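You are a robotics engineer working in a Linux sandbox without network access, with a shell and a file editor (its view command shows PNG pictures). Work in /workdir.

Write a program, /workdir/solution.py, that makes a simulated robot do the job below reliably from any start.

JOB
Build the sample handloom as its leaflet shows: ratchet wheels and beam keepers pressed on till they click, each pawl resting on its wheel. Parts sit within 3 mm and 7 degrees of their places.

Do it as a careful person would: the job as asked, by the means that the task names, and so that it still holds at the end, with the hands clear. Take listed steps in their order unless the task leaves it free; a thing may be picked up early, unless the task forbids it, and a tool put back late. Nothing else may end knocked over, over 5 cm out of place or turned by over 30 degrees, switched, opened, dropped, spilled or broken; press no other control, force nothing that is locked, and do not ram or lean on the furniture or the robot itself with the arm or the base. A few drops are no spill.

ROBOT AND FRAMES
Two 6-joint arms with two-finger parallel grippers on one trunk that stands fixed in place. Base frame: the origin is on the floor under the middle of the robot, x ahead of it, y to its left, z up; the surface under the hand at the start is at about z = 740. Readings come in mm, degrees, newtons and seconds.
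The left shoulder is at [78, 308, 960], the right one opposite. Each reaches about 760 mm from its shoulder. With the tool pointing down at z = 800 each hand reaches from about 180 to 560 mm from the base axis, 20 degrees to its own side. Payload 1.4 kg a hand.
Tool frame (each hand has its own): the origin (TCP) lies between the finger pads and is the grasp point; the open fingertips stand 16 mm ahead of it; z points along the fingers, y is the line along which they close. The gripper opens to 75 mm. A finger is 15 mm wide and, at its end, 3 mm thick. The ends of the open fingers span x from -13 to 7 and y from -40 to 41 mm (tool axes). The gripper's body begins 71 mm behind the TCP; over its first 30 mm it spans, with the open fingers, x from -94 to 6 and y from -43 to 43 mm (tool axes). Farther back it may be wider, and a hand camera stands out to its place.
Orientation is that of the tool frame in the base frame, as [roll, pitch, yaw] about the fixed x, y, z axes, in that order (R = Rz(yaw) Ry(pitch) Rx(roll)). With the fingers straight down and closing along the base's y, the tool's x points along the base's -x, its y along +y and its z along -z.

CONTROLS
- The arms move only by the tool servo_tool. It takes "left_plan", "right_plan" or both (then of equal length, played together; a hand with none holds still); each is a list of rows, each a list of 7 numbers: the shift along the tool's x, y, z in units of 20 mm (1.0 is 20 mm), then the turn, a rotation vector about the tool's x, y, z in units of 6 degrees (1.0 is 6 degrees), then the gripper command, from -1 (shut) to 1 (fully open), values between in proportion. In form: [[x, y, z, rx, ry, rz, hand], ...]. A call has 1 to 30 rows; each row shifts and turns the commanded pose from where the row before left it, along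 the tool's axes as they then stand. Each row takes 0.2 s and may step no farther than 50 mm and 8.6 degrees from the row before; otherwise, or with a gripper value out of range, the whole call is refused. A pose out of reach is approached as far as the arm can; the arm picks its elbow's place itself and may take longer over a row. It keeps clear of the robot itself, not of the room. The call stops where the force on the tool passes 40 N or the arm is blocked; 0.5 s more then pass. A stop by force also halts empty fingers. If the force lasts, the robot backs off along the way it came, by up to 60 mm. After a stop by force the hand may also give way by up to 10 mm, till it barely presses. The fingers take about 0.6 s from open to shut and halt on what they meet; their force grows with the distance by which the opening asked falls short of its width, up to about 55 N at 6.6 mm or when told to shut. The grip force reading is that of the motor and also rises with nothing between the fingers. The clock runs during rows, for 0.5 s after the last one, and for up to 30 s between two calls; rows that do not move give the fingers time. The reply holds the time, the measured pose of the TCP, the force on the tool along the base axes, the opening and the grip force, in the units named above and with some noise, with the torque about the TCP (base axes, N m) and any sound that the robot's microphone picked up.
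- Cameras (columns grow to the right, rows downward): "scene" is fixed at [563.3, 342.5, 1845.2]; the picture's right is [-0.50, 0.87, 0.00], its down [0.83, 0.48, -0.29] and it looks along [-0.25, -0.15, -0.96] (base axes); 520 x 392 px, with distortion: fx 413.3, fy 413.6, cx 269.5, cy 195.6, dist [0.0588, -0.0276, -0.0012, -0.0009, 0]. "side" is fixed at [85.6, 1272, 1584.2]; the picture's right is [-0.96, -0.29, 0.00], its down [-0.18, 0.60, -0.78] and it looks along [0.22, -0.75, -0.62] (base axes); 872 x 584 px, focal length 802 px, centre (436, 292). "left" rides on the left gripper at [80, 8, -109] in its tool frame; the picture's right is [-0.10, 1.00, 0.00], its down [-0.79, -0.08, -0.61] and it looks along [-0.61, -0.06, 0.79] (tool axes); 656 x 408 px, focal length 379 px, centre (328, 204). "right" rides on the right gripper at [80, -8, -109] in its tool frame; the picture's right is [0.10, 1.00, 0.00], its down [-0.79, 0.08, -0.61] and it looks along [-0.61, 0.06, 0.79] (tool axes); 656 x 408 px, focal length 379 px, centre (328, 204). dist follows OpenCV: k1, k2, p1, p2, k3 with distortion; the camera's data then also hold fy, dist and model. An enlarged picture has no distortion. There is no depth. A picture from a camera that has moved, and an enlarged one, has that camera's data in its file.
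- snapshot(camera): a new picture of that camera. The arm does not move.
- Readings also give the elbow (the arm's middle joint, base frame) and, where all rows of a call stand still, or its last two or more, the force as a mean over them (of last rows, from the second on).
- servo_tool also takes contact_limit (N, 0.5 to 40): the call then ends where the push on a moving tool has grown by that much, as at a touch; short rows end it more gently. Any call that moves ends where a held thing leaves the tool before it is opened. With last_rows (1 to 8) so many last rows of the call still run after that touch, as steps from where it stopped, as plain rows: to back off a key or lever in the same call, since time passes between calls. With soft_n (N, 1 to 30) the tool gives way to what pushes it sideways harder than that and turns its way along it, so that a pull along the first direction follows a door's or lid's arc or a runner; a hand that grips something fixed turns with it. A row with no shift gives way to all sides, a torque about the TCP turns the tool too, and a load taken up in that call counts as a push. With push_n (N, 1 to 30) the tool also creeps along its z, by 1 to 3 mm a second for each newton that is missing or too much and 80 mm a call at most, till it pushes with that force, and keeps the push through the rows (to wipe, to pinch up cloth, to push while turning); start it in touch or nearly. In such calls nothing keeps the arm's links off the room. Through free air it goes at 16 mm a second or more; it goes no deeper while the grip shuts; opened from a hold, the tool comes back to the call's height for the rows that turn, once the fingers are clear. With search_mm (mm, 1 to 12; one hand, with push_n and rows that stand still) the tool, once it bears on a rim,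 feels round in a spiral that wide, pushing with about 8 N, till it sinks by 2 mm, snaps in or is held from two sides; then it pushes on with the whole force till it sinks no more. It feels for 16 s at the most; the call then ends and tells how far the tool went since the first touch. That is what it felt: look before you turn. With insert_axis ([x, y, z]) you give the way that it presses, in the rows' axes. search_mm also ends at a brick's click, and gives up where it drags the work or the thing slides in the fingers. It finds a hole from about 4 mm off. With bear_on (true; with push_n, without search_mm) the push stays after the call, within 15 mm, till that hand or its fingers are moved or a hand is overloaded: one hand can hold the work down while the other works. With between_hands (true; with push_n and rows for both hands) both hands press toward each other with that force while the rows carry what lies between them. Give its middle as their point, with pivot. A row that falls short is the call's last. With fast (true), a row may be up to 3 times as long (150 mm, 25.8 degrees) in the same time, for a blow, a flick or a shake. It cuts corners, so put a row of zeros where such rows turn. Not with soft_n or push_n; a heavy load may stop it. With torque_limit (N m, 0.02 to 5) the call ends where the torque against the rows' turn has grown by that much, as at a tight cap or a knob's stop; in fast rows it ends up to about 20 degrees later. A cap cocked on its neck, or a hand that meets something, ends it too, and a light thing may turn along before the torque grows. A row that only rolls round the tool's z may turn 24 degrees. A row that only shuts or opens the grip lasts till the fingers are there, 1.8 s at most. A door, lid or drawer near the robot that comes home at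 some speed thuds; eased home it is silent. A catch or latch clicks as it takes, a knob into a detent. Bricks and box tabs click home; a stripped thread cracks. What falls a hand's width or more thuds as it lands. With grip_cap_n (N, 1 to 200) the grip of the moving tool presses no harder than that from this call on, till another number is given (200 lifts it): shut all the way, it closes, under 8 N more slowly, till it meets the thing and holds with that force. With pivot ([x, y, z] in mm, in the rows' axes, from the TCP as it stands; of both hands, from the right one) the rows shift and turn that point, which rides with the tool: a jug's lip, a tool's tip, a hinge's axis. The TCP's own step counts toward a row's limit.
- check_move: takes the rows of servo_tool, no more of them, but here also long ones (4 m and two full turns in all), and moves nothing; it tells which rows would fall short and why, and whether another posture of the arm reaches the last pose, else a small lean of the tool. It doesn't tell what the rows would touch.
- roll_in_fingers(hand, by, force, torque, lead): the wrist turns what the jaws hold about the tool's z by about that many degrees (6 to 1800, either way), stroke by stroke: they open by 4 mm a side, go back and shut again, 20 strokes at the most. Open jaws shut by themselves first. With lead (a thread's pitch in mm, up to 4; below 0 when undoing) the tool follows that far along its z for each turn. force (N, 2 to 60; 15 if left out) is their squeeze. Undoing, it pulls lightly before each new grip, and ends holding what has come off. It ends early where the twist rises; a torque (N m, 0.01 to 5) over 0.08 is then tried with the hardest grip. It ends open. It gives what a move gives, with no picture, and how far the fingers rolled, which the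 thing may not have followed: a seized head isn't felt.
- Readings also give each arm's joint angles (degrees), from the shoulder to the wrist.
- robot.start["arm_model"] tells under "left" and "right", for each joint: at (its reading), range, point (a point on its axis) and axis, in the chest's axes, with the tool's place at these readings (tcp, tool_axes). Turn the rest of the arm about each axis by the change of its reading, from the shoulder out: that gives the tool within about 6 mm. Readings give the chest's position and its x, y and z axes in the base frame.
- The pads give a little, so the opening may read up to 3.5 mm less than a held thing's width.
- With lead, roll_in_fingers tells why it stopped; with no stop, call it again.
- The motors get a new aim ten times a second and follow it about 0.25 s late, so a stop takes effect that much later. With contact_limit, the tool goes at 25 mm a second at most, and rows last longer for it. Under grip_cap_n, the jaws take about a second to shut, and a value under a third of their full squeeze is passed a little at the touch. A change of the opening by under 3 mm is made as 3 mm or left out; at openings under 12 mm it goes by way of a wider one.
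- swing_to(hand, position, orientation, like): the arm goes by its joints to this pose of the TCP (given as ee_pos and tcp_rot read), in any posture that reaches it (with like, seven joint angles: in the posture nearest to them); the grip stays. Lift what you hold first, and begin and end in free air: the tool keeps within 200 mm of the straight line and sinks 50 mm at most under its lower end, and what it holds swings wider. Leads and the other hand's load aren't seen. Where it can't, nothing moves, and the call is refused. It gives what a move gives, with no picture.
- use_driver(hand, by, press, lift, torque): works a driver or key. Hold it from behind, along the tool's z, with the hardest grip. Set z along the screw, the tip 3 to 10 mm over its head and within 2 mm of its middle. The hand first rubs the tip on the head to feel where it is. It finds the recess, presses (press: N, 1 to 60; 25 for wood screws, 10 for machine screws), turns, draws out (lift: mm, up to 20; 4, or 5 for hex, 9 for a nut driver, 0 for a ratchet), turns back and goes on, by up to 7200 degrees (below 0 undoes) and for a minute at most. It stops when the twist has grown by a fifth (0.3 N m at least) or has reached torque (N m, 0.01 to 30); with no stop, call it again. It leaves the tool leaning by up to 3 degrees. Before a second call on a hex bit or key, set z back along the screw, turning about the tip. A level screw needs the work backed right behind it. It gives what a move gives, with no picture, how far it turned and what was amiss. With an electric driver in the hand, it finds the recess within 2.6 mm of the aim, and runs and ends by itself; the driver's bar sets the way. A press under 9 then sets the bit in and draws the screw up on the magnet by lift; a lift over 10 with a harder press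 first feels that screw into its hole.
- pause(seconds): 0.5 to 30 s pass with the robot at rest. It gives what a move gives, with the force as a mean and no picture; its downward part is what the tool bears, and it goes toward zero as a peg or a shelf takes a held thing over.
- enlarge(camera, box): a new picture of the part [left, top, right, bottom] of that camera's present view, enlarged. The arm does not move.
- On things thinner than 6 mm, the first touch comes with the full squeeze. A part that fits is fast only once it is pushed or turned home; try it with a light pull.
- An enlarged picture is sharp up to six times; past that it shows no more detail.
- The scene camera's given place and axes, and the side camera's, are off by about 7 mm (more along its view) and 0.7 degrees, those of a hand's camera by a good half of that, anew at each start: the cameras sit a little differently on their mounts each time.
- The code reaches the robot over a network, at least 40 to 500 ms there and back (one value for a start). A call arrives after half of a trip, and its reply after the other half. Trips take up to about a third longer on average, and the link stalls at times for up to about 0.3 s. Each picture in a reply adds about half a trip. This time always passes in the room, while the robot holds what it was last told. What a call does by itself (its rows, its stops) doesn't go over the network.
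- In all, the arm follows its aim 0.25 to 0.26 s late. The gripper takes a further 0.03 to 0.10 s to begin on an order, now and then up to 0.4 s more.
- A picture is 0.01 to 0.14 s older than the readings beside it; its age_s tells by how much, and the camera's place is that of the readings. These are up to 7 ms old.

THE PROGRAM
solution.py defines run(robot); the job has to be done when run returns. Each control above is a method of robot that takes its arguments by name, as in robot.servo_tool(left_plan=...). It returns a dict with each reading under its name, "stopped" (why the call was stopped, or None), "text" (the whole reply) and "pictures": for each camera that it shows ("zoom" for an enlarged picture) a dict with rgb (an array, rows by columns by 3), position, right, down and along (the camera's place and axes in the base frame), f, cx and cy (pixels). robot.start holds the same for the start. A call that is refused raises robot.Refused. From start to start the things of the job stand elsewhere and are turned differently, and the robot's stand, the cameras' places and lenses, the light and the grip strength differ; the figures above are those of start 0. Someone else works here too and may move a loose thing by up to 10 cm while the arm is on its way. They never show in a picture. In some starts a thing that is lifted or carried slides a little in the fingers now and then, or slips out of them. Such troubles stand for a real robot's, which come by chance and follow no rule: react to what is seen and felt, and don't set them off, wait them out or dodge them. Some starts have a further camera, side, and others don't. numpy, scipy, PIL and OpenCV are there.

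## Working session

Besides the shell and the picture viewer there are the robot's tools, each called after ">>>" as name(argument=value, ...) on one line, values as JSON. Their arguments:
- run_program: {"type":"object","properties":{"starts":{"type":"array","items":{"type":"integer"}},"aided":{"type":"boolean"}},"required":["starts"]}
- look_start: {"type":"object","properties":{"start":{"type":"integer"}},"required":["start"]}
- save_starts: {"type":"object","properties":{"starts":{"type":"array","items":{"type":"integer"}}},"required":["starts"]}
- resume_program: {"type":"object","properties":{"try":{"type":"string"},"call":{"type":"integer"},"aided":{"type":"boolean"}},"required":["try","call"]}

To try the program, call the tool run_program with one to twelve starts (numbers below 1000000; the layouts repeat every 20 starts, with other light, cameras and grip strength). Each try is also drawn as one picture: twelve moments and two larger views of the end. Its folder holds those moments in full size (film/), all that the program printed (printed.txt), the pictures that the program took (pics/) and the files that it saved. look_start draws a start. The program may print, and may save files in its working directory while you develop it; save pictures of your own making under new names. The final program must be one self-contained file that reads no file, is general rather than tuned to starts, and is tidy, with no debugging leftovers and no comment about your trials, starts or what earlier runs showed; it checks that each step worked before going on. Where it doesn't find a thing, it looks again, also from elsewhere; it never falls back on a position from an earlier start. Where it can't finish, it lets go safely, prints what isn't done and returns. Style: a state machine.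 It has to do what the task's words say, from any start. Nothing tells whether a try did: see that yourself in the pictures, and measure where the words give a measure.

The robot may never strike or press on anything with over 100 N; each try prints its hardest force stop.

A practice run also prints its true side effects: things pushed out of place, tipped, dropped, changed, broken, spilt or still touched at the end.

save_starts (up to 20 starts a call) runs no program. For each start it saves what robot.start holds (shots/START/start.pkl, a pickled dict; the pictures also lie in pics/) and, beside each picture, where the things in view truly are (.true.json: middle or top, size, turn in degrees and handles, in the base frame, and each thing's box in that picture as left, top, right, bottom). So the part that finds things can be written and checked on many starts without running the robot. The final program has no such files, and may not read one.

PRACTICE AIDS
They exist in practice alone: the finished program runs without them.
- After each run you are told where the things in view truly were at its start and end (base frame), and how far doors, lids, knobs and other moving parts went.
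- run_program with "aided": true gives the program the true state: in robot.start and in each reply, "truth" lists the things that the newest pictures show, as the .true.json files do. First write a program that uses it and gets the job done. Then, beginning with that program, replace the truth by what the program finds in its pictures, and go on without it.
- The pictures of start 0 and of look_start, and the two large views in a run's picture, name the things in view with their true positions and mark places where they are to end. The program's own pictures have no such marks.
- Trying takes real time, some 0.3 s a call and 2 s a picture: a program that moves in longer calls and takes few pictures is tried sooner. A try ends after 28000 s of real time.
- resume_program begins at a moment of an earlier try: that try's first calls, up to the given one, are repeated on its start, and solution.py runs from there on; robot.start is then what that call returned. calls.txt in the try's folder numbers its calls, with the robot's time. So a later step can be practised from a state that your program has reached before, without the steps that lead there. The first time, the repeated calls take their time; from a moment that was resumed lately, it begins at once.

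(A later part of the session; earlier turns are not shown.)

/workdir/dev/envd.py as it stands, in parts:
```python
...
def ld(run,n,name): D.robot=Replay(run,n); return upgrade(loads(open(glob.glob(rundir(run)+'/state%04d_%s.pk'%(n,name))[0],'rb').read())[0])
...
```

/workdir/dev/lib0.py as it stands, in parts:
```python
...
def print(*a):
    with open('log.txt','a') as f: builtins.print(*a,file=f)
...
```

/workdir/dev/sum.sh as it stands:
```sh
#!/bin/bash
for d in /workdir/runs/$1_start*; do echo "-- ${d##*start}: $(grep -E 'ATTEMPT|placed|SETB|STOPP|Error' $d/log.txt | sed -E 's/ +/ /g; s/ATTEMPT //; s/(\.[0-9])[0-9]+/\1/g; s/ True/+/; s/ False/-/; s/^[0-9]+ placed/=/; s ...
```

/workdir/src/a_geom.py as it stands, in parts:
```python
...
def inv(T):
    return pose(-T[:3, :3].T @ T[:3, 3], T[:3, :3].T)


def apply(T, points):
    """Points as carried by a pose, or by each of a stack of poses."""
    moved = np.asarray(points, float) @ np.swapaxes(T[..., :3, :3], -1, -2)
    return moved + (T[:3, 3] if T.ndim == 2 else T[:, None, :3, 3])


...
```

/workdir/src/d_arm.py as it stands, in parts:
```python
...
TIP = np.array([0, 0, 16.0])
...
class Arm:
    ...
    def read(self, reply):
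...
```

```bash
cd /workdir && ls runs | tail -13 && ls runs/057_start198 | grep -vE '^(f[0-9]|look|state)' && ls runs/057_start198/film && bash dev/sum.sh 057 900
```

```text
056_start179
057_start181
057_start182
057_start186
057_start187
057_start188
057_start190
057_start192
057_start195
057_start196
057_start197
057_start198
057_start199
calls.pk
calls.txt
film
film.png
ident0874.pk
ident0882.pk
ident1041.pk
ident1049.pk
ident1516.pk
joints.pk
log.txt
piclist.txt
pics
printed.txt
solution.py
z_id0874.jpg
z_id0882.jpg
z_id1041.jpg
z_id1049.jpg
z_id1516.jpg
00_0s.png
01_61s.png
02_168s.png
03_261s.png
04_401s.png
05_762s.png
06_946s.png
07_1306s.png
08_1625s.png
09_1999s.png
10_2724s.png
11_2974s.png
-- 181: 88 plain+= 0.8 0.1;219 pinned-;243 pinned+= 1.1 0.3;323 post+= 1.0 2.2;454 post+= 1.2 0.8;510 rail+= 1.8 0.9;563 rail+= 0.9 1.0;617 cloth+= 0.7 0.1;668 warp+= 0.7 0.2;738 wheel+= 1.1 3.0;829 wheel+= 1.2 2.2;933 keeper+= 0.4 1.8;1010 keeper+= 0.7 2.1;1045 SETBACK the keeper is not where it was;1163 keeper+= 2.3 1.0;1245 keeper+= 1.4 2.3;1342 pawl+= 0.6 2.7;1411 pawl+= 0.4 3.2;1474 heddle+= 2.8 0.8;1547 shuttle+= 1.7 1.4;
-- 182: 170 plain-;202 plain+= 0.7 0.2;254 pinned+= 1.1 0.3;354 post+= 1.5 3.2;476 post+= 0.4 1.2;533 rail+= 0.7 0.3;601 rail+= 1.5 2.2;656 cloth+= 1.7 0.1;715 warp+= 1.8 0.1;782 wheel+= 0.9 1.6;874 wheel+= 3.4 4.3;954 keeper+= 1.2 1.1;1022 keeper+= 1.2 0.6;1058 SETBACK the keeper is not where it was;1154 keeper+= 1.1 2.5;1225 keeper+= 1.1 2.0;1329 pawl+= 0.8 2.7;1396 pawl+= 0.5 3.2;1448 heddle+= 3.0 0.4;1519 shuttle+= 1.6 0.4;
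-- 186: 84 plain+= 0.5 0.3;171 pinned+= 0.3 0.3;269 post+= 0.4 0.2;358 post+= 1.3 0.9;420 rail+= 0.5 0.3;531 rail+= 0.7 0.2;587 cloth+= 1.3 0.1;644 warp+= 1.3 0.1;719 wheel+= 1.4 2.9;828 wheel+= 1.3 0.7;904 keeper+= 0.7 0.7;938 SETBACK the keeper is not where it was;1065 keeper+= 1.1 1.5;1141 keeper+= 1.1 0.7;1216 keeper+= 0.2 1.7;1320 pawl+= 0.5 1.2;1391 pawl+= 0.8 2.9;1458 heddle+= 2.5 1.5;1507 shuttle+= 2.0 2.8;
-- 187: 126 plain+= 0.5 0.3;197 pinned+= 0.3 0.1;265 post+= 0.6 0.2;392 post+= 0.6 0.2;456 rail+= 0.6 0.3;509 rail+= 1.2 2.1;560 cloth+= 0.4 0.2;615 warp+= 0.9 0.1;689 wheel+= 1.6 0.5;796 wheel+= 3.3 4.4;838 SETBACK the keeper is not where it was;924 keeper+= 0.8 0.7;1005 keeper+= 0.6 1.0;1092 keeper+= 1.6 0.4;1199 keeper+= 0.6 0.9;1298 pawl+= 0.6 2.5;1374 pawl+= 0.2 3.6;1444 heddle+= 1.4 0.1;1502 shuttle+= 1.4 1.4;
-- 188: 100 plain+= 0.5 0.6;160 pinned+= 0.5 0.1;219 post+= 0.9 0.3;268 post+= 0.3 0.4;327 rail+= 1.3 0.4;401 rail-;468 rail+= 1.4 0.6;518 cloth+= 1.6 0.1;571 warp+= 1.6 0.1;639 wheel+= 2.4 1.2;744 wheel+= 2.5 0.6;820 keeper+= 0.6 1.1;887 keeper+= 0.7 1.3;922 SETBACK the keeper is not where it was;1025 keeper-;1054 keeper+= 0.4 1.5;1157 keeper+= 0.6 0.6;1261 pawl+= 1.3 1.8;1332 pawl+= 0.7 2.7;1395 heddle+= 1.6 0.0;1451 shuttle+= 1.3 1.4;
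-- 190: 83 plain+= 0.9 0.1;201 pinned-;224 pinned+= 0.4 0.1;314 post+= 0.8 2.0;396 post+= 0.3 0.3;451 rail+= 0.3 0.3;522 rail+= 0.4 0.6;577 cloth+= 1.4 0.1;635 warp+= 0.8 0.2;706 wheel+= 1.9 3.5;801 wheel+= 2.8 3.5;884 keeper+= 1.8 0.7;967 keeper+= 1.0 1.4;1044 keeper+= 0.8 3.8;1121 keeper+= 1.5 2.9;1226 pawl+= 0.4 2.4;1305 pawl+= 0.7 3.0;1373 heddle+= 1.4 0.3;1419 shuttle+= 1.8 1.8;
-- 192: 87 plain+= 0.3 0.4;158 pinned+= 0.8 0.2;216 post+= 0.8 0.3;278 post+= 0.4 0.2;336 rail+= 0.6 0.7;354 STOPPED stopped in row 6 (left hand): the held thing left the tool; the commanded pose;354 SETBACK the left arm was stopped: stopped in row 6 (left hand): the held thing left th;434 rail+= 0.7 0.5;485 cloth+= 1.4 0.3;535 warp+= 0.6 0.1;609 wheel+= 3.3 2.3;713 wheel-;745 wheel+= 3.1 1.8;779 SETBACK the keeper is not where it was;862 keeper+= 0.5 0.7;959 keeper+= 0.2 1.4;1036 keeper+= 0.8 0.7;1140 keeper+= 1.5 1.4;1233 pawl+= 0.7 2.7;1303 pawl+= 0.9 2.9;1377 heddle+= 0.9 0.3;1423 shuttle+= 1.9 0.5;
-- 195: 78 plain-;146 plain-;177 plain+= 1.2 0.1;256 pinned+= 1.0 0.2;344 post+= 0.7 0.1;479 post-;504 post+= 0.5 0.4;613 rail+= 0.6 0.1;667 rail+= 0.4 0.8;737 cloth+= 0.5 0.1;795 warp+= 2.3 0.1;864 wheel+= 3.1 2.3;970 wheel+= 1.3 1.6;1046 keeper+= 1.0 0.7;1127 keeper+= 0.5 0.9;1210 keeper+= 1.0 0.8;1250 SETBACK the keeper is not where it was;1446 keeper-= 1.1 1.2;1545 pawl+= 0.5 2.1;1616 pawl+= 0.6 1.9;1687 heddle+= 1.7 0.4;1741 shuttle+= 1.8 2.7;
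-- 196: 128 plain+= 0.3 0.2;206 pinned+= 0.3 0.2;266 post+= 0.7 0.9;325 post+= 0.3 0.3;400 rail+= 0.5 0.5;470 rail+= 1.3 1.2;523 cloth+= 1.1 0.6;590 warp+= 1.4 0.1;666 wheel+= 3.4 1.2;762 wheel+= 2.3 1.5;839 keeper+= 0.2 0.8;944 keeper+= 0.4 1.3;982 SETBACK the keeper is not where it was;1105 keeper+= 0.4 1.6;1217 keeper+= 0.6 0.4;1319 pawl+= 0.9 2.5;1396 pawl+= 1.6 1.8;1460 heddle+= 1.3 0.3;1511 shuttle+= 2.0 1.5;
-- 197: 116 plain+= 0.8 0.1;214 pinned+= 0.3 0.2;303 post+= 1.0 0.5;383 post+= 0.6 1.0;435 rail+= 0.3 0.4;488 rail+= 0.8 0.7;536 cloth+= 0.5 0.3;614 warp+= 1.6 0.3;684 wheel+= 2.0 0.2;783 wheel+= 2.0 4.0;905 keeper+= 1.1 1.2;941 SETBACK the keeper is not where it was;1056 keeper+= 0.6 0.9;1156 keeper+= 1.3 1.6;1230 keeper+= 2.9 1.5;1328 pawl+= 0.9 2.7;1398 pawl+= 1.7 3.4;1504 heddle-;1543 heddle+= 1.8 0.1;1592 shuttle+= 1.7 2.2;
-- 198: 151 plain-;179 plain+= 0.9 0.2;260 pinned+= 0.9 0.1;337 post+= 0.9 0.4;396 post+= 0.4 1.0;454 rail+= 0.2 0.2;507 rail+= 0.7 0.3;576 cloth+= 0.7 0.3;643 warp+= 1.5 0.1;715 wheel+= 0.8 0.8;816 wheel+= 2.9 1.6;857 SETBACK the keeper is not where it was;957 keeper-;1024 SETBACK the keeper does not click;1117 keeper-;1176 keeper-;1191 keeper-;1224 keeper+;1232 SETBACK the keeper is not in the fingers as it was;1323 keeper-;1378 keeper-;1426 keeper-;1454 keeper+;1499 STOPPED stopped in row 2 (left hand): the force on the tool passed its limit at 41 N ;1499 SETBACK the left arm was stopped: stopped in row 2 (left hand): the force on the tool;1562 keeper+= 1.3 2.1;1639 keeper+= 0.5 0.7;1718 keeper+= 1.2 2.7;1796 keeper+= 2.4 1.0;1892 pawl+= 0.5 1.1;1962 pawl+= 1.2 3.1;2027 heddle+= 0.3 0.2;2079 shuttle+= 1.8 3.1;
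-- 199: 105 plain+= 0.8 0.3;172 pinned+= 0.8 0.2;233 post+= 0.4 0.4;349 post+= 0.2 0.2;405 rail+= 0.5 0.2;457 rail+= 1.2 2.3;506 cloth+= 1.2 0.2;557 warp+= 0.5 0.2;630 wheel+= 1.2 1.5;729 wheel+= 2.4 2.1;844 keeper+= 0.5 1.9;908 keeper+= 0.6 2.3;944 SETBACK the keeper is not where it was;1047 keeper+= 0.5 2.1;1090 SETBACK the keeper is not where it was;1207 keeper+= 0.5 2.8;1297 pawl+= 0.3 3.1;1368 pawl+= 0.5 3.8;1476 heddle-;1514 heddle+= 0.7 0.3;1568 shuttle+;1605 SETBACK the shuttle is not in its place= 5.5 3.1;1785 shuttle+= 0.8 4.0;
```

View /workdir/runs/057_start198/film.png

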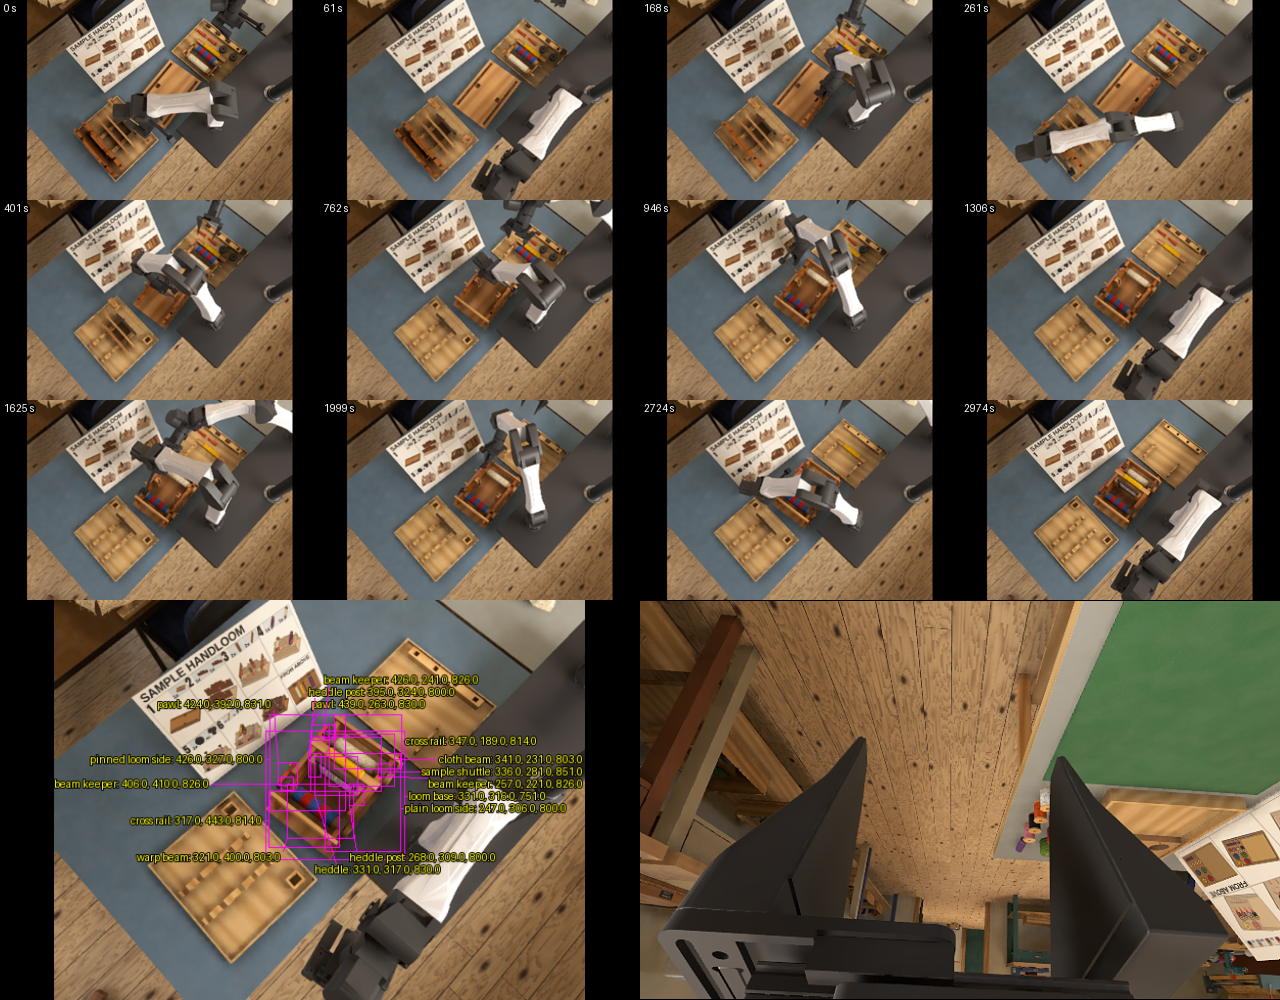

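```bash
cd /workdir && cat > dev/ends.py <<'E'
# offsets of the listed true end poses from their places, in the base's frame
import numpy as np,sys
HOME={'pin':[(0,-94.75,800)],'pla':[(0,85,800)],'rail':[(-128,0,814),(128,0,814)],'beam':[(-85,0,803),(85,0,803)],'pawl':[(-64.8,-100,830),(64.8,-100,830)],'post':[(0,64,800),(0,-64,800)],'hed':[(0,0,830)],'shu':[(-35,0,851)],'kee':[(s*85,t*85,826) for s in(-1,1) for t in(-1,1)]}
ORDER='pin rail beam pawl post pla rail beam pawl post hed shu kee kee kee'.split()
for l in open(sys.argv[1]):
    n,*v=l.split(); v=np.array(v,float); b,P=v[:3],v[3:].reshape(-1,3)
    d=P[6]-P[1]; yaw=np.arctan2(d[1],d[0]); 
    best=None
    for y in (np.radians(b[2]),np.radians(b[2])+np.pi):
      for dy in np.radians(np.arange(-.5,.51,.1)):
        c,s=np.cos(y+dy),np.sin(y+dy); L=np.c_[(P[:,:2]-b[:2])@np.array([[c,-s],[s,c]]),P[:,2]]
        e=[min(np.linalg.norm(p-h) for h in HOME[k]) for k,p in zip(ORDER,L)]
        if best is None or sum(e)<sum(best): best=e
    w=np.argsort(best)[::-1][:3]; print(n,' '.join('%s %.1f'%(ORDER[i],best[i]) for i in w))
E
cat > dev/e057.txt <<'E'
188 413 203 -174 422 108 800 285 189 814 328 194 803 358 95 830 407 266 800 405 287 800 540 214 814 498 211 803 487 109 830 420 139 800 414 202 830 378 198 851 336 109 826 506 126 826 320 279 826
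196 424 196 4 429 101 800 296 187 814 339 191 803 365 90 831 419 260 800 417 281 800 551 204 814 508 202 803 495 99 830 428 132 800 424 195 830 388 192 851 344 105 826 513 117 826 333 275 826
198 331 316 -83 426 327 800 347 189 814 341 231 803 439 263 830 268 309 800 247 306 800 317 443 814 321 400 803 424 392 831 395 324 800 331 317 830 336 281 851 426 241 826 406 410 826 257 221 826
192 341 251 -178 344 156 800 213 246 814 256 249 803 279 148 831 339 316 800 338 336 800 469 255 814 425 255 803 409 153 831 343 188 800 341 251 830 306 252 851 258 163 826 428 169 826 253 333 826
199 402 161 -91 306 164 800 404 290 814 403 247 803 302 229 830 466 160 800 487 160 800 399 34 814 400 76 803 300 99 830 338 163 800 402 161 830 403 197 851 318 248 826 315 78 826 485 75 826
186 403 313 -90 308 314 800 403 441 814 404 399 803 303 379 830 467 313 800 488 312 800 402 185 814 403 228 803 302 249 831 339 314 800 404 313 830 405 348 851 318 399 826 318 229 826 488 397 826
187 373 260 -90 278 260 800 373 388 814 374 345 803 272 325 830 438 260 800 458 260 800 373 132 814 373 175 803 273 195 831 310 260 800 374 260 830 374 295 851 288 345 826 288 175 826 458 345 826
195 410 261 -93 315 266 800 416 389 814 415 346 803 312 331 831 474 258 800 495 257 800 403 133 814 406 176 803 305 202 830 346 264 800 411 261 830 413 296 851 329 351 826 321 181 826 499 342 826
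182 452 114 -93 357 118 800 458 242 814 457 198 803 354 183 831 517 111 800 537 110 800 446 -14 814 449 28 803 349 53 831 389 117 800 453 114 830 455 148 851 371 203 826 363 33 826 541 195 826
181 422 162 -89 327 162 800 420 291 814 421 248 803 320 227 830 486 163 800 507 163 800 423 35 814 423 78 803 322 97 831 358 161 800 423 162 830 423 197 851 336 247 826 337 77 826 506 248 826
197 371 260 -90 466 261 800 372 133 814 371 175 803 472 196 831 308 260 800 286 260 800 371 389 814 371 345 803 472 326 831 436 260 800 372 261 830 372 225 851 456 176 826 456 346 826 286 175 826
190 343 262 -90 248 262 800 343 389 814 344 346 803 242 327 831 408 262 800 428 261 800 342 134 814 343 177 803 242 197 830 280 262 800 344 262 830 343 296 851 258 347 826 258 177 826 428 346 826
E
python3 dev/ends.py dev/e057.txt; awk '$1>=857 && $1<=1570' runs/057_start198/log.txt | grep -E '==|SETB|ATTEMPT|PLAN|EXAM|TEXT|STOPP' | cut -c1-190 | head -90
```

```text
188 pawl 2.2 rail 1.6 shu 1.6
196 pawl 2.4 shu 2.0 pawl 1.5
198 pawl 1.6 pawl 1.2 rail 1.1
192 shu 2.2 beam 1.5 pawl 1.5
199 pawl 1.8 pin 1.5 beam 1.4
186 shu 1.8 pawl 1.1 beam 1.1
187 pawl 1.0 pawl 1.0 beam 1.0
195 pawl 2.1 pawl 1.7 shu 1.3
182 shu 1.7 pawl 1.6 beam 1.5
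181 pawl 1.8 pawl 1.5 shu 1.4
197 pawl 1.8 pawl 1.5 hed 1.4
190 pawl 1.4 beam 1.4 pawl 1.0
857    SETBACK the keeper is not where it was
857 == recover keeper clock 1231 real 966
861 == search keeper clock 1236 real 967
874    EXAMINE ('0.38', 'from', array([ 232.3, -135.8,  767. ]), 'to', array([ 199.3, -148.4,  763.6]), 'up', [-0.81, 0.11, 0.57])
882    EXAMINE ('0.91', 'from', array([ 196.9, -133.3,  762.3]), 'to', array([ 196.6, -145.7,  756.4]), 'up', [-0.16, -0.99, 0.01])
882 == plan keeper clock 1284 real 1031
882    PLAN keeper 15.5 [('left', 'pass'), ('right', 'place')]
882 == spot keeper clock 1284 real 1036
888 == grasp keeper clock 1316 real 1047
906 == weigh keeper clock 1338 real 1059
909 == plan keeper clock 1343 real 1067
909    PLAN keeper 18.0 [('left', 'pass'), ('right', 'place')]
909 == offer keeper clock 1343 real 1069
911 == spot keeper clock 1349 real 1073
914 == grasp keeper clock 1356 real 1077
925 == weigh keeper clock 1370 real 1083
926 == plan keeper clock 1370 real 1084
926    PLAN keeper 2.4 [('right', 'place')]
926 == carry keeper clock 1370 real 1084
931 == insert keeper clock 1387 real 1097
957     ATTEMPT keeper False
990 == release keeper clock 1446 real 1163
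991    TEXT ['heard: pop'] {'stopped': None, 'heard': 'pop'}
992 == press keeper clock 1450 real 1167
1024    SETBACK the keeper does not click
1024 == recover keeper clock 1500 real 1196
1028 == search keeper clock 1504 real 1198
1041    EXAMINE ('0.35', 'from', array([427.8, 239.5, 828. ]), 'to', array([442.9, 234. , 805.2]), 'up', [0.85, -0.07, 0.53])
1049    EXAMINE ('0.93', 'from', array([357.6, 286.6, 769.2]), 'to', array([357.6, 287.7, 769.1]), 'up', [0.01, -1.0, 0.01])
1049 == plan keeper clock 1547 real 1292
1049    PLAN keeper 13.6 [('left', 'pass'), ('right', 'place')]
1049 == spot keeper clock 1547 real 1298
1055 == grasp keeper clock 1568 real 1309
1063 == weigh keeper clock 1578 real 1313
1064 == plan keeper clock 1578 real 1314
1064    PLAN keeper 10.6 [('left', 'pass'), ('right', 'place')]
1064 == offer keeper clock 1578 real 1318
1066 == spot keeper clock 1586 real 1322
1073 == grasp keeper clock 1597 real 1329
1083 == weigh keeper clock 1609 real 1334
1084 == plan keeper clock 1609 real 1335
1084    PLAN keeper 2.7 [('right', 'place')]
1084 == carry keeper clock 1609 real 1336
1089 == insert keeper clock 1626 real 1346
1117     ATTEMPT keeper False
1176     ATTEMPT keeper False
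1191     ATTEMPT keeper False
1224     ATTEMPT keeper True
1232    SETBACK the keeper is not in the fingers as it was
1232 == recover keeper clock 1792 real 1514
1240 == weigh keeper clock 1803 real 1521
1241 == plan keeper clock 1803 real 1523
1241    PLAN keeper 8.8 [('right', 'pass'), ('left', 'place')]
1241 == offer keeper clock 1803 real 1523
1243 == spot keeper clock 1808 real 1527
1246 == grasp keeper clock 1815 real 1531
1255 == weigh keeper clock 1827 real 1538
1256 == plan keeper clock 1827 real 1539
1256    PLAN keeper 3.7 [('left', 'place')]
1256 == carry keeper clock 1827 real 1540
1262 == insert keeper clock 1850 real 1554
1323     ATTEMPT keeper False
1378     ATTEMPT keeper False
1426     ATTEMPT keeper False
1454     ATTEMPT keeper True
1474 == release keeper clock 2075 real 1754
1476    TEXT ['left hand out of reach, approached as far as the arm can: row 6 (row 6: joint 4 at its end (1 is at the shoulder); short by 7.0 mm and 0.0 degrees)'] {'stopped': None}
1476 == press keeper clock 2078 real 1755
1499    STOPPED stopped in row 2 (left hand): the force on the tool passed its limit at 41 N (the readings are from after the stop); the commanded pose is now the measured one
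1499    SETBACK the left arm was stopped: stopped in row 2 (left hand): the force on the tool passed its limit at 41 N (the readings are from after the stop); the commanded pose is now the m
1499 == recover keeper clock 2112 real 1776
1503 == search keeper clock 2116 real 1778
1516    EXAMINE ('0.82', 'from', array([428.9, 240.1, 828. ]), 'to', array([429.2, 236.7, 840.2]), 'up', [0.91, -0.01, 0.4])
1516 == plan keeper clock 2133 real 1808
1516    PLAN keeper 3.6 [('left', 'place')]
1516 == spot keeper clock 2133 real 1810
1523 == grasp keeper clock 2150 real 1817
1533 == weigh keeper clock 2162 real 1821
1534 == plan keeper clock 2162 real 1823
1534    PLAN keeper 1.8 [('left', 'place')]
1534 == carry keeper clock 2162 real 1823
1537 == insert keeper clock 2173 real 1830
1562     ATTEMPT keeper True
1570 == release keeper clock 2206 real 1858
```

```bash
cd /workdir && awk '$1>=1440 && $1<=1520' runs/057_start198/log.txt | cut -c1-210 | head -70
```

```text
1440     hover [ 1 -1] at [-4.2 -0.2 26.8] tilt [-0.3 12.2  0.1] F [-1.3 -2.9 -0.6] 
1441       L at [-3.9 -0.5 24. ] tilt [-0.5 12.2  0.2] F [ 1.5  2.6 -0.3] 
1442       L at [-3.9 -1.3 22.6] tilt [-0.7 12.3  0.1] F [-1.4 -3.5  0.8] 
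1443       L at [-4.1 -0.9 20.4] tilt [-0.7 12.3  0.1] F [0.5 0.7 0.4] 
1444       B4[0 0] at [-8.6  2.4 15.1] tilt [ 0.3 13.6  0.2] F [ 0.1  0.7 -0.6] 
1445       L at [-6.5  0.2 14.6] tilt [-0.2 12.7 -0.1] F [ 0.   0.1 -0.1] 
1446       L at [-5.4  0.2 12.2] tilt [-0.2 12.7 -0. ] F [-0.3 -0.9  1.2] 
1447       L at [-1.6 -0.7  7.8] tilt [-0.3  0.9 -0.1] F [2.1 2.2 0.7] 
1448       L at [-1.   0.   6.3] tilt [-0.3  0.9 -0.1] F [ 0.  -0.7  0.8] 
1449       L at [-0.9  0.4  4.4] tilt [-0.3  0.9  0. ] F [ 0.3 -0.7  0.6] 
1450       L at [-0.4  0.4  1.8] tilt [-0.3  0.9  0. ] F [1.7 1.4 0.1] 
1451       L at [-0.4  0.3  1.5] tilt [-0.3  0.9  0. ] F [ 0.2 -0.   0.8] 
1452       B8[0 0] at [-2.9  0.2 -0.3] tilt [0.1 1.3 0.3] F [-2.4 -2.1  6.8] 
1453       B8[0 0] at [-3.2  0.5 -0.6] tilt [0.1 1.3 0.3] F [2.6 1.6 6.4] 
1454       B8[0 0] at [-3.3  0.5 -0.6] tilt [0.1 1.3 0.3] F [1.8 1.3 6.8] 
1454     ATTEMPT keeper True
1455       B0[0 0] at [-1.2  0.3  2.2] tilt [-0.1 -0.3 -0.3] F [ 0.6 -1.6 -2.5] 
1459    fit 175  sc 710 cam [-0.1 -0.4 -0.4] 0.0 | fittings tray 0.92/312 [-0.1  0.1  0. ] 0.1 | frame tray 1.00/22 [0.2 0.1 0. ] 0.1 | base 0.71/140  | plain side 0.91/114  | pinned side 0.94/342  | post 0.57/
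1459     measure shift [ 0.6  0.3 -0. ] at [-5.2  0.2  4. ] tilt [-0.3  1.1  0.1] F [-2.2 -2.4  0.6] 
1463       L at [-0.5 -1.9  3.7] tilt [-0.5  0.1 -0.3] F [-1.4 -1.1  2.9] 
1467    fit 176  sc 700 cam [ 0.2  0.5 -0.2] 0.1 | fittings tray 0.93/299 [ 0.1 -0.1  0. ] 0.0 | frame tray 1.00/21 [-0.3 -0.   0. ] 0.0 | base 0.68/122  | plain side 0.88/105  | pinned side 0.96/345  | post 0.
1470    fit 177  sc 702 cam [ 0.1  0.1 -0.1] 0.0 | fittings tray 0.94/293 [0. 0. 0.] 0.0 | frame tray 0.95/21 [-0.  -0.2  0. ] 0.0 | base 0.77/114  | plain side 0.93/104  | pinned side 0.95/350  | post 0.53/206
1470     measure shift [ 0.6  0.3 -0. ] at [-3.6 -2.   2.9] tilt [-0.3 12.7 -0.3] F [-1.4 -1.9 -0.2] 
1474       L at [ 0.5 -0.1  4.7] tilt [ 0.  -0.4  0.1] F [-1.4  0.4  1.3] 
1474 == release keeper clock 2075 real 1754
1476    TEXT ['left hand out of reach, approached as far as the arm can: row 6 (row 6: joint 4 at its end (1 is at the shoulder); short by 7.0 mm and 0.0 degrees)'] {'stopped': None}
1476 == press keeper clock 2078 real 1755
1480    fit 178  sc 275 cam [-0.3 -0.5 -0.2] 0.1 | fittings tray 1.00/15 [ 0.4 -0.1  0. ] 0.1 | frame tray 0.79/19 [0.  1.2 0. ] 0.1 | base 0.98/45  | pinned side 0.96/165  | post 0.00/11  | post 0.96/164  | ra
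1487       C3 tip [ 1.5  0.4 15. ] open 0.0 F [ 3.7  4.1 15.4] off 7 1.0 False
1488       C5 tip [ 1.6  0.4 14.8] open 0.0 F [ 2.4  0.8 19.2] off 12 1.2 False
1489       C7 tip [ 1.7  0.6 14.5] open 0.0 F [ 2.3 -0.3 21.4] off 16 1.6 False
1490       C9 tip [ 1.5  0.8 14. ] open 0.0 F [ 2.4  2.4 23. ] off 21 2.2 False
1491       C11 tip [ 1.4  0.9 13.7] open 0.0 F [ 3.1  0.4 25.3] off 26 2.9 False
1492       C13 tip [ 1.9  1.2 13.8] open 0.0 F [ 2.1 -0.3 27. ] off 31 3.4 False
1493       C15 tip [ 1.9  2.2 12.4] open 0.0 F [ 2.3  1.9 26.7] off 34 3.9 False
1494       C17 tip [2.3 3.6 9.5] open 0.0 F [ 1.9  2.1 28.5] off 37 4.2 False
1495       C19 tip [2.5 4.  8.2] open 0.0 F [ 2.   1.3 32.1] off 43 4.5 False
1496       C21 tip [2.5 4.1 7.9] open 0.0 F [ 2.   1.3 33.7] off 49 5.2 False
1497       C23 tip [2.3 4.1 7.6] open 0.0 F [ 2.3  0.1 35.8] off 54 5.9 False
1498       C25 tip [2.5 4.1 7.3] open 0.0 F [ 1.5  1.5 38.2] off 58 6.5 False
1499    STOPPED stopped in row 2 (left hand): the force on the tool passed its limit at 41 N (the readings are from after the stop); the commanded pose is now the measured one
1499    SETBACK the left arm was stopped: stopped in row 2 (left hand): the force on the tool passed its limit at 41 N (the readings are from after the stop); the commanded pose is now the measured one
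1499 == recover keeper clock 2112 real 1776
1503 == search keeper clock 2116 real 1778
1505    fit 179  sc 186 cam [0. 0. 0.] 0.0 | fittings tray 0.94/262 [-0.9 -0.1  0. ] 0.2 | shuttle 0.80/138 [-0.9 -0.1  0. ] 0.2 | pawl 1.00/63  | pawl 1.00/62  | keeper 0.97/33  | keeper 0.81/32  | keeper 0.69
1506    fit 180  sc 129 cam [0. 0. 0.] 0.0 | frame tray 0.92/262 [ 0.  -0.3  0. ] 0.1 | heddle 0.76/157 [-0.  -0.3 -0. ] 0.1 0.1s
1507    fit 181  sc 450 cam [0. 0. 0.] 0.0 | base 0.81/240 [ 0.3 -0.   0. ] 0.1 | cloth beam 0.89/138 [ 0.2 -0.  -0. ] 0.1 | warp beam 0.82/227  | wheel 0.90/10  | wheel 0.74/23  | keeper 0.49/37  | plain side 
1508    GUESSES (array([428.9, 240.1, 755. ]), ['0.42 [274.5 265.5 773.7]'])
1512    fit 182  sc 219 cam [-0.7  0.3  0.5] 0.3 | frame tray 0.94/18 [-0.  -0.1  0. ] 0.0 | base 0.82/28 [0.5 0.1 0. ] 0.1 | pinned side 0.96/162  | post 0.99/160  | rail 0.99/77  | rail 0.90/92  | cloth beam 
1515    fit 183  sc 227 cam [0.3 0.3 1.6] 0.5 | fittings tray 0.91/157 [-0.3 -0.1  0. ] 0.1 | base 0.60/15 [-0.3 -0.9  0. ] 0.1 | plain side 0.92/73  | pinned side 0.83/160  | post 1.00/36  | rail 0.94/159  | c
1516    ident 16s [(94, 105), (136, 142), (110, 122)]
1516    EXAMINE ('0.82', 'from', array([428.9, 240.1, 828. ]), 'to', array([429.2, 236.7, 840.2]), 'up', [0.91, -0.01, 0.4])
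1516 == plan keeper clock 2133 real 1808
1516    PLAN keeper 3.6 [('left', 'place')]
1516 == spot keeper clock 2133 real 1810
1519    fit 184  sc 235 cam [ 0.1 -0.5  1.6] 0.6 | keeper 0.93/46 [-0.  -0.3  0.1] 1.2 | fittings tray 0.91/102 [0.6 0.6 0. ] 0.1 | base 0.50/40  | plain side 0.82/57  | pinned side 0.89/158  | post 0.84/83  | 
```

```bash
cd /workdir && awk '$1>=925 && $1<=1000' runs/057_start198/log.txt | sed -E 's/\| (fittings|frame) tray[^|]*//g; s/ +/ /g' | cut -c1-120 | head -75; cat > dev/t.py <<'E'
exec(open('/workdir/dev/envd.py').read())
for n in (931,1089,1262,1537,1590):
    try: b=ld('057_start198',n,'insert')
    except Exception as e: continue
    a=b.insertion.arm; T=inv(a.flush); T2=inv(a.grip)
    print(n,a.name,'tip',apply(T,TIP),'z',T[:3,2].round(2).tolist(),'y',T[:3,1].round(2).tolist(),'| now tip',apply(T2,TIP),T2[:3,2].round(2).tolist(),'q',a.q,'open',a.opening)
E
python3 dev/t.py
```

```text
925 == weigh keeper clock 1370 real 1083
926 fit 128 sc 21 cam [-0.4 0.2 0.1] 0.0 | keeper 1.00/72 [-0.7 -0. 1.8] 0.6 0.1s
926 == plan keeper clock 1370 real 1084
926 PLAN keeper 2.4 [('right', 'place')]
926 == carry keeper clock 1370 real 1084
929 fit 129 sc 297 cam [-0.1 0.1 -2. ] 0.6 | base 0.58/26 [0.2 0.2 0. ] 0.2 | plain side 0.95/115 | pinned side 0.99/159
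931 == insert keeper clock 1387 real 1097
936 fit 130 sc 355 cam [ 0.4 -1. 0.5] 0.3 | base 0.75/8 | plain side 0.94/33 | pinned side 0.90/241 | post 1.00/31 | pos
936 measure shift [ 0.6 0.4 -0. ] at [ 3.1 -1.3 31.1] tilt [ -0.1 -10.7 -0.3] F [ 2.6 -1.2 -0.2] 
940 hover [-1 -1] at [ 3.9 -0.6 27.2] tilt [ -0. -12.1 -0. ] F [-0.8 1.7 0.8] 
941 L at [ 3.6 -0.1 22.2] tilt [ 0.2 -11.9 -0.1] F [-1.7 1.1 3. ] 
942 L at [ 4.4 0.1 20.6] tilt [ 0.1 -12. 0.1] F [-2.4 1.6 1.1] 
943 L at [ 3.1 -0.4 16.7] tilt [ 0.3 -11.9 -0.1] F [ 0.9 -2.2 -0.1] 
944 L at [ 3.9 -0.4 16. ] tilt [ 0.1 -12. -0. ] F [-0. 0.8 1.6] 
945 L at [ 4.3 -0.9 15.3] tilt [ -0.1 -12.2 0. ] F [-4. 5.5 1.8] 
946 B4[0 0] at [ 3.2 -0.9 14.6] tilt [ -0. -12. 0.1] F [ 0.3 -0.1 1.3] 
947 B4[0 0] at [ 3.3 -0.8 14.2] tilt [ -0.1 -12. 0.1] F [-1. 1.5 3.9] 
948 B4[-1. -0.] at [ 2.5 -2.1 14.4] tilt [ 0.3 -0.4 0. ] F [-2.9 3.3 4.1] 
949 B4[-2.1 -0. ] at [ 2. -2.5 14.5] tilt [ 0.2 -0.4 -0.1] F [ 1.9 -1.1 4.6] 
950 B4[-3.1 -0. ] at [ 0.9 -3. 13.9] tilt [ 0.4 -0.2 -0.2] F [ 3.2 -1.3 6.1] 
951 B4[-4.1 -0. ] at [-0.7 -2.9 13.1] tilt [ 0.6 0. -0.3] F [ 1.7 -0. 4.9] 
952 B4[-5.1 -0. ] at [-10.4 -2.7 3.3] tilt [ 2.2 1.8 -1.2] F [ 4.4 -4.4 3.5] 
953 B5[-0.8 -0. ] at [-10.7 -2.4 0.9] tilt [ 0.2 0.4 -0.3] F [ 6.4 -6.4 4.3] 
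954 B5[-0.8 -0. ] at [-10.9 -2.2 0.3] tilt [ 0.2 0.3 -0.3] F [ 0.9 -1.4 5.8] 
955 B8[0 0] at [-10.1 -1. -1.3] tilt [ 0.1 -0. 0. ] F [-4.5 5.8 8.4] 
956 B8[0 0] at [-8.4 0.4 -0.6] tilt [-0.1 -0.1 0.2] F [ 2.4 -6.1 8.3] 
957 B8[0 0] at [-9.4 -0.3 -1.2] tilt [ 0.1 -0.1 0.1] F [-3.6 3.1 8.1] 
957 ATTEMPT keeper False
958 B0[0 0] at [-8.1 -0.9 3.1] tilt [-0. -0.5 0.3] F [-2.7 3.2 0.5] 
959 L at [-8.5 -0.2 3.4] tilt [0.4 0.1 0.2] F [-2.1 3.1 0.1] 
960 B0[0 0] at [-9.8 -1.8 3.5] tilt [0.4 0.1 0.1] F [ 4.3 -5.4 0.2] 
965 fit 131 sc 356 cam [ 3.1 -2.1 -0. ] 0.1 | base 0.67/12 | plain side 0.94/47 | pinned side 0.91/236 | post 0.90/42 | 
968 fit 132 sc 333 cam [ 0.4 -0.7 0. ] 0.0 | base 0.62/13 | plain side 0.89/46 | pinned side 0.92/236 | post 0.93/42 | p
968 measure shift [0.2 0.3 0. ] at [-1.5 -6.5 8.5] tilt [ -0.4 -10.3 -0.9] F [-5.8 4.2 1.4] 
972 L at [-1. -6.2 9.5] tilt [-0.7 -0.4 -0.5] F [-1.5 -5.4 5. ] 
977 fit 133 sc 454 cam [ 0.4 -1.1 1.1] 0.3 | base 0.78/9 | plain side 0.90/112 | pinned side 0.86/256 | post 0.98/113 | 
977 measure shift [ 0.8 0.4 -0. ] at [-1.6 -6.6 10.4] tilt [-1.1 0.2 -0.2] F [-3.1 -1.4 5. ] 
981 L at [-0.3 -5.8 9.5] tilt [-0.5 -1. -0.4] F [-1.8 -7. 8.1] 
986 fit 134 sc 445 cam [ 1. -0.8 0.4] 0.2 | base 0.88/8 | plain side 0.90/106 | pinned side 0.87/254 | post 0.97/108 | p
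986 measure shift [ 0.7 0.4 -0. ] at [-1.8 -6.5 10.3] tilt [-0.6 -0.8 -0.6] F [-4.2 -3.7 6.5] 
990 L at [-0.6 -5.7 9.8] tilt [-1.4 -0.3 -0.6] F [-4.9 -5.9 10.5] 
990 == release keeper clock 1446 real 1163
991 TEXT ['heard: pop'] {'stopped': None, 'heard': 'pop'}
992 == press keeper clock 1450 real 1167
997 fit 135 sc 278 cam [-0.7 1. 0.5] 0.2 | base 0.91/44 | pinned side 0.94/162 | post 0.00/7 | post 0.99/161 | rail 0.97
931 right tip [11.  0.  4.] z [-0.87, 0.0, -0.5] y [0.0, -1.0, 0.0] | now tip [11.2  0.4  2.5] [-0.87, 0.01, -0.5] q [46.5 56.3 58.9 13.2 42.6 29.8] open 13.9
1089 right tip [11.  0.  4.] z [-0.87, 0.0, -0.5] y [0.0, -1.0, 0.0] | now tip [11.4  0.   1.4] [-0.85, -0.0, -0.52] q [46.5 56.6 57.9 15.1 41.6 29.8] open 13.9
1262 left tip [0.  0.  2.5] z [0.5, 0.0, -0.87] y [0.0, -1.0, 0.0] | now tip [-2.6  0.2  0. ] [0.47, 0.0, -0.88] q [-26.6  44.8  75.8  76.2  23.1 -59.2] open 10.9
1537 left tip [-0.  0.  5.] z [-0.5, 0.0, -0.87] y [0.0, 1.0, 0.0] | now tip [-0.1 -0.1  5.7] [-0.51, -0.0, -0.86] q [-26.2  44.6  75.2  77.8  23.3 -59.4] open 13.9
```

```bash
cd /workdir && awk '$1>=1530 && $1<=1625' runs/057_start199/log.txt | sed -E 's/\| (fittings|frame) tray[^|]*//g; s/ +/ /g' | cut -c1-130 | head -70
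```

```text
1538 == weigh shuttle clock 2147 real 1858
1539 fit 202 sc 72 cam [-0.2 -0.6 -0.3] 0.1 | shuttle 0.84/94 [-3.7 -0.1 -1.7] 1.0 0.2s
1539 == plan shuttle clock 2147 real 1859
1539 PLAN shuttle 0.4 [('left', 'place')]
1539 == carry shuttle clock 2147 real 1859
1542 fit 203 sc 371 cam [-0.4 -0.2 0.1] 0.2 | base 0.80/20 | plain side 0.94/97 | post 1.00/2 | rail 0.96/159 | rail 0.96/137 | cl
1543 == insert shuttle clock 2163 real 1870
1547 fit 204 sc 1012 cam [ 0.7 -0.4 0.2] 0.3 | base 0.91/81 | plain side 0.89/293 | pinned side 0.91/192 | post 0.99/106 | post 0.
1547 measure shift [-0.4 -0.1 -0.3] at [ 2.5 0.3 23.4] tilt [-0.7 -7.6 -0.2] F [ 0.3 -0.8 1.8] 
1551 hover [-1 -1] at [ 4.4 0.2 17.7] tilt [-0. -7.9 0.2] F [ 0.2 2.6 -1.4] 
1552 L at [ 4.6 0.6 14.2] tilt [ 0.2 -7.9 0.2] F [ 0.1 2.8 -0.1] 
1553 L at [ 3.6 0.9 12.6] tilt [ 0.3 -8. 0.4] F [0.5 0.2 0.6] 
1554 L at [ 4.3 0.6 11.2] tilt [ 0.4 -8. 0.3] F [ 0.4 0.9 -1.1] 
1555 B4[0 0] at [3.6 1.6 9.1] tilt [ 0.6 -7.7 0.2] F [ 0. -0.2 1.1] 
1556 B4[0 0] at [3.7 1.6 8.8] tilt [ 0.6 -7.7 0.3] F [-0.1 -0.9 1.3] 
1557 B4[0 0] at [3.6 1.5 8.8] tilt [ 0.5 -7.7 0.3] F [0.1 0.7 1.4] 
1558 B4[-0.7 -0. ] at [1.2 0.5 8.1] tilt [ 0.4 -7.2 0.1] F [-0.4 0.7 1.3] 
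1559 B4[-1.4 -0. ] at [-0.1 0.6 7.9] tilt [ 0.2 -7. 0.4] F [-0.2 -1.2 2.5] 
1560 B4[-2. -0.] at [-0.5 0.6 7.8] tilt [ 0.3 -6.9 0.3] F [1.2 3. 2.5] 
1561 B4[-2.7 -0. ] at [-1.3 0.1 7.7] tilt [ 0.2 -7. 0.3] F [2.1 4.2 2.5] 
1562 B4[-3.4 -0. ] at [-2.2 -0.1 6.7] tilt [-0.1 -6.7 -0.3] F [ 1. -4.2 0.4] 
1563 B4[-4.1 -0. ] at [-2.3 0.3 6.3] tilt [ 0. -6.7 -0.3] F [ 2.8 -0.3 0.9] 
1564 B4[-4.7 -0. ] at [-2.8 0. 4.3] tilt [ 0.2 -6.5 -0.1] F [4. 1.9 1.6] 
1565 B5[-0.8 -0. ] at [-1.6 0.4 2.5] tilt [ 0.1 -7.8 -0.1] F [2.2 1.3 3. ] 
1566 B5[-0.8 -0. ] at [-1. 0.7 0.8] tilt [ 0.1 -0.2 -0.1] F [-1.2 -7.7 1.1] 
1567 B8[0 0] at [-0.9 0.9 0.6] tilt [ 0.2 -0.1 0. ] F [1.5 4.6 5.9] 
1568 B8[0 0] at [-0.6 0.7 0.5] tilt [ 0.2 -0.1 -0.1] F [ 0.7 -0.4 5.4] 
1568 ATTEMPT shuttle True
1569 B0[0 0] at [ 0.4 -0.5 1.8] tilt [ 0. -0. -0.1] F [-2.6 -6.2 -0.9] 
1573 fit 205 sc 949 cam [ 1. 1.5 -0.7] 0.3 | base 0.95/88 [-0.1 0.4 0. ] 0.1 | plain side 0.89/251 | pinned side 0.91/180 | post 0
1573 measure shift [ 0. -0. 0.2] at [-0.3 0.8 0.5] tilt [1.8 0. 0.2] F [ 0.6 4.3 -2.1] 
1577 L at [0.5 4.6 7. ] tilt [ 1.1 -0.1 0.2] F [0.9 3.4 6.1] 
1582 fit 206 sc 954 cam [-0.9 -0.2 0.3] 0.3 | base 0.92/85 [-0. -0. 0.] 0.0 | plain side 0.89/264 | pinned side 0.91/169 | post 0.
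1582 measure shift [ 0.3 -0.1 0.4] at [0.2 0.7 8.1] tilt [ 0.8 -0.2 -0.1] F [-0.6 -2.4 2.9] 
1586 L at [0.8 2. 5.9] tilt [ 0.8 -0.2 -0. ] F [-0.3 0.7 8.7] 
1591 fit 207 sc 950 cam [-0.2 0. 0.6] 0.0 | base 0.92/86 [0.1 0. 0. ] 0.0 | plain side 0.85/298 | pinned side 0.91/168 | post 0.99
1591 measure shift [ 0.1 -0.1 -0.1] at [0.5 1.5 7.4] tilt [ 1.5 -0.1 -0.2] F [-0.1 -4.2 6.7] 
1595 L at [0.9 1.7 7. ] tilt [ 0.5 -0.2 -0.1] F [ 0.7 2.5 13.5] 
1595 == release shuttle clock 2209 real 1923
1597 == check shuttle clock 2212 real 1925
1600 fit 208 sc 955 cam [ 0.5 -0.6 -1.9] 0.1 | shuttle 0.83/197 [1.6 0.1 2.8] 4.2 | base 0.84/88 | plain side 0.85/295 | pinned si
1605 fit 209 sc 894 cam [1. 0.8 0.8] 0.3 | shuttle 0.78/326 [ 1.6 -0.1 5.3] 3.1 | base 0.90/125 | plain side 0.88/242 | pinned sid
1605 SETBACK the shuttle is not in its place
1605 placed 5.5 3.1
1605 play plai[-0.2 0.6 0. ] pinn[-0.2 -0. 0. ] post[-0.1 0.1 -0. ] post[0. 0.2 0. ] rail[-0.2 -0.5 0. ] rail[-0.1 -0.5 0. ] clot[
1605 == recover shuttle clock 2226 real 1937
1609 == search shuttle clock 2232 real 1939
1611 fit 210 sc 74 cam [0. 0. 0.] 0.0 
1612 fit 211 sc 82 cam [0. 0. 0.] 0.0 
1613 fit 212 sc 557 cam [0. 0. 0.] 0.0 | base 0.96/180 [ 0.2 -0. 0. ] 0.0 | cloth beam 0.76/130 [ 0.1 -0. 0. ] 0.0 | warp beam 0.8
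1614 GUESSES (array([403.2, 196.4, 755. ]), ['0.71 [402.4 200.8 771.5]'])
1617 fit 213 sc 265 cam [-0. 0.8 1.8] 0.3 | base 0.71/49 [-0. -1.3 0. ] 0.1 | plain side 0.81/85 | pinned side 0.86/100 | post 0.5
1620 fit 214 sc 366 cam [-1.2 1. 0.3] 0.3 | base 0.73/33 | plain side 0.84/122 | pinned side 0.92/53 | post 0.94/80 | post 1.00/45
1621 ident 24s [(127, 139), (112, 144), (89, 129)]
1621 EXAMINE ('0.59', 'from', array([403.2, 196.4, 855.3]), 'to', array([403.2, 196.7, 854.1]), 'up', [0.0, 0.33, -0.94])
1625 fit 215 sc 276 cam [0. 0.8 1.5] 0.3 | base 0.73/51 [ 0.5 -0.3 0. ] 0.2 | plain side 0.83/78 | pinned side 0.84/95 | post 0.47
```

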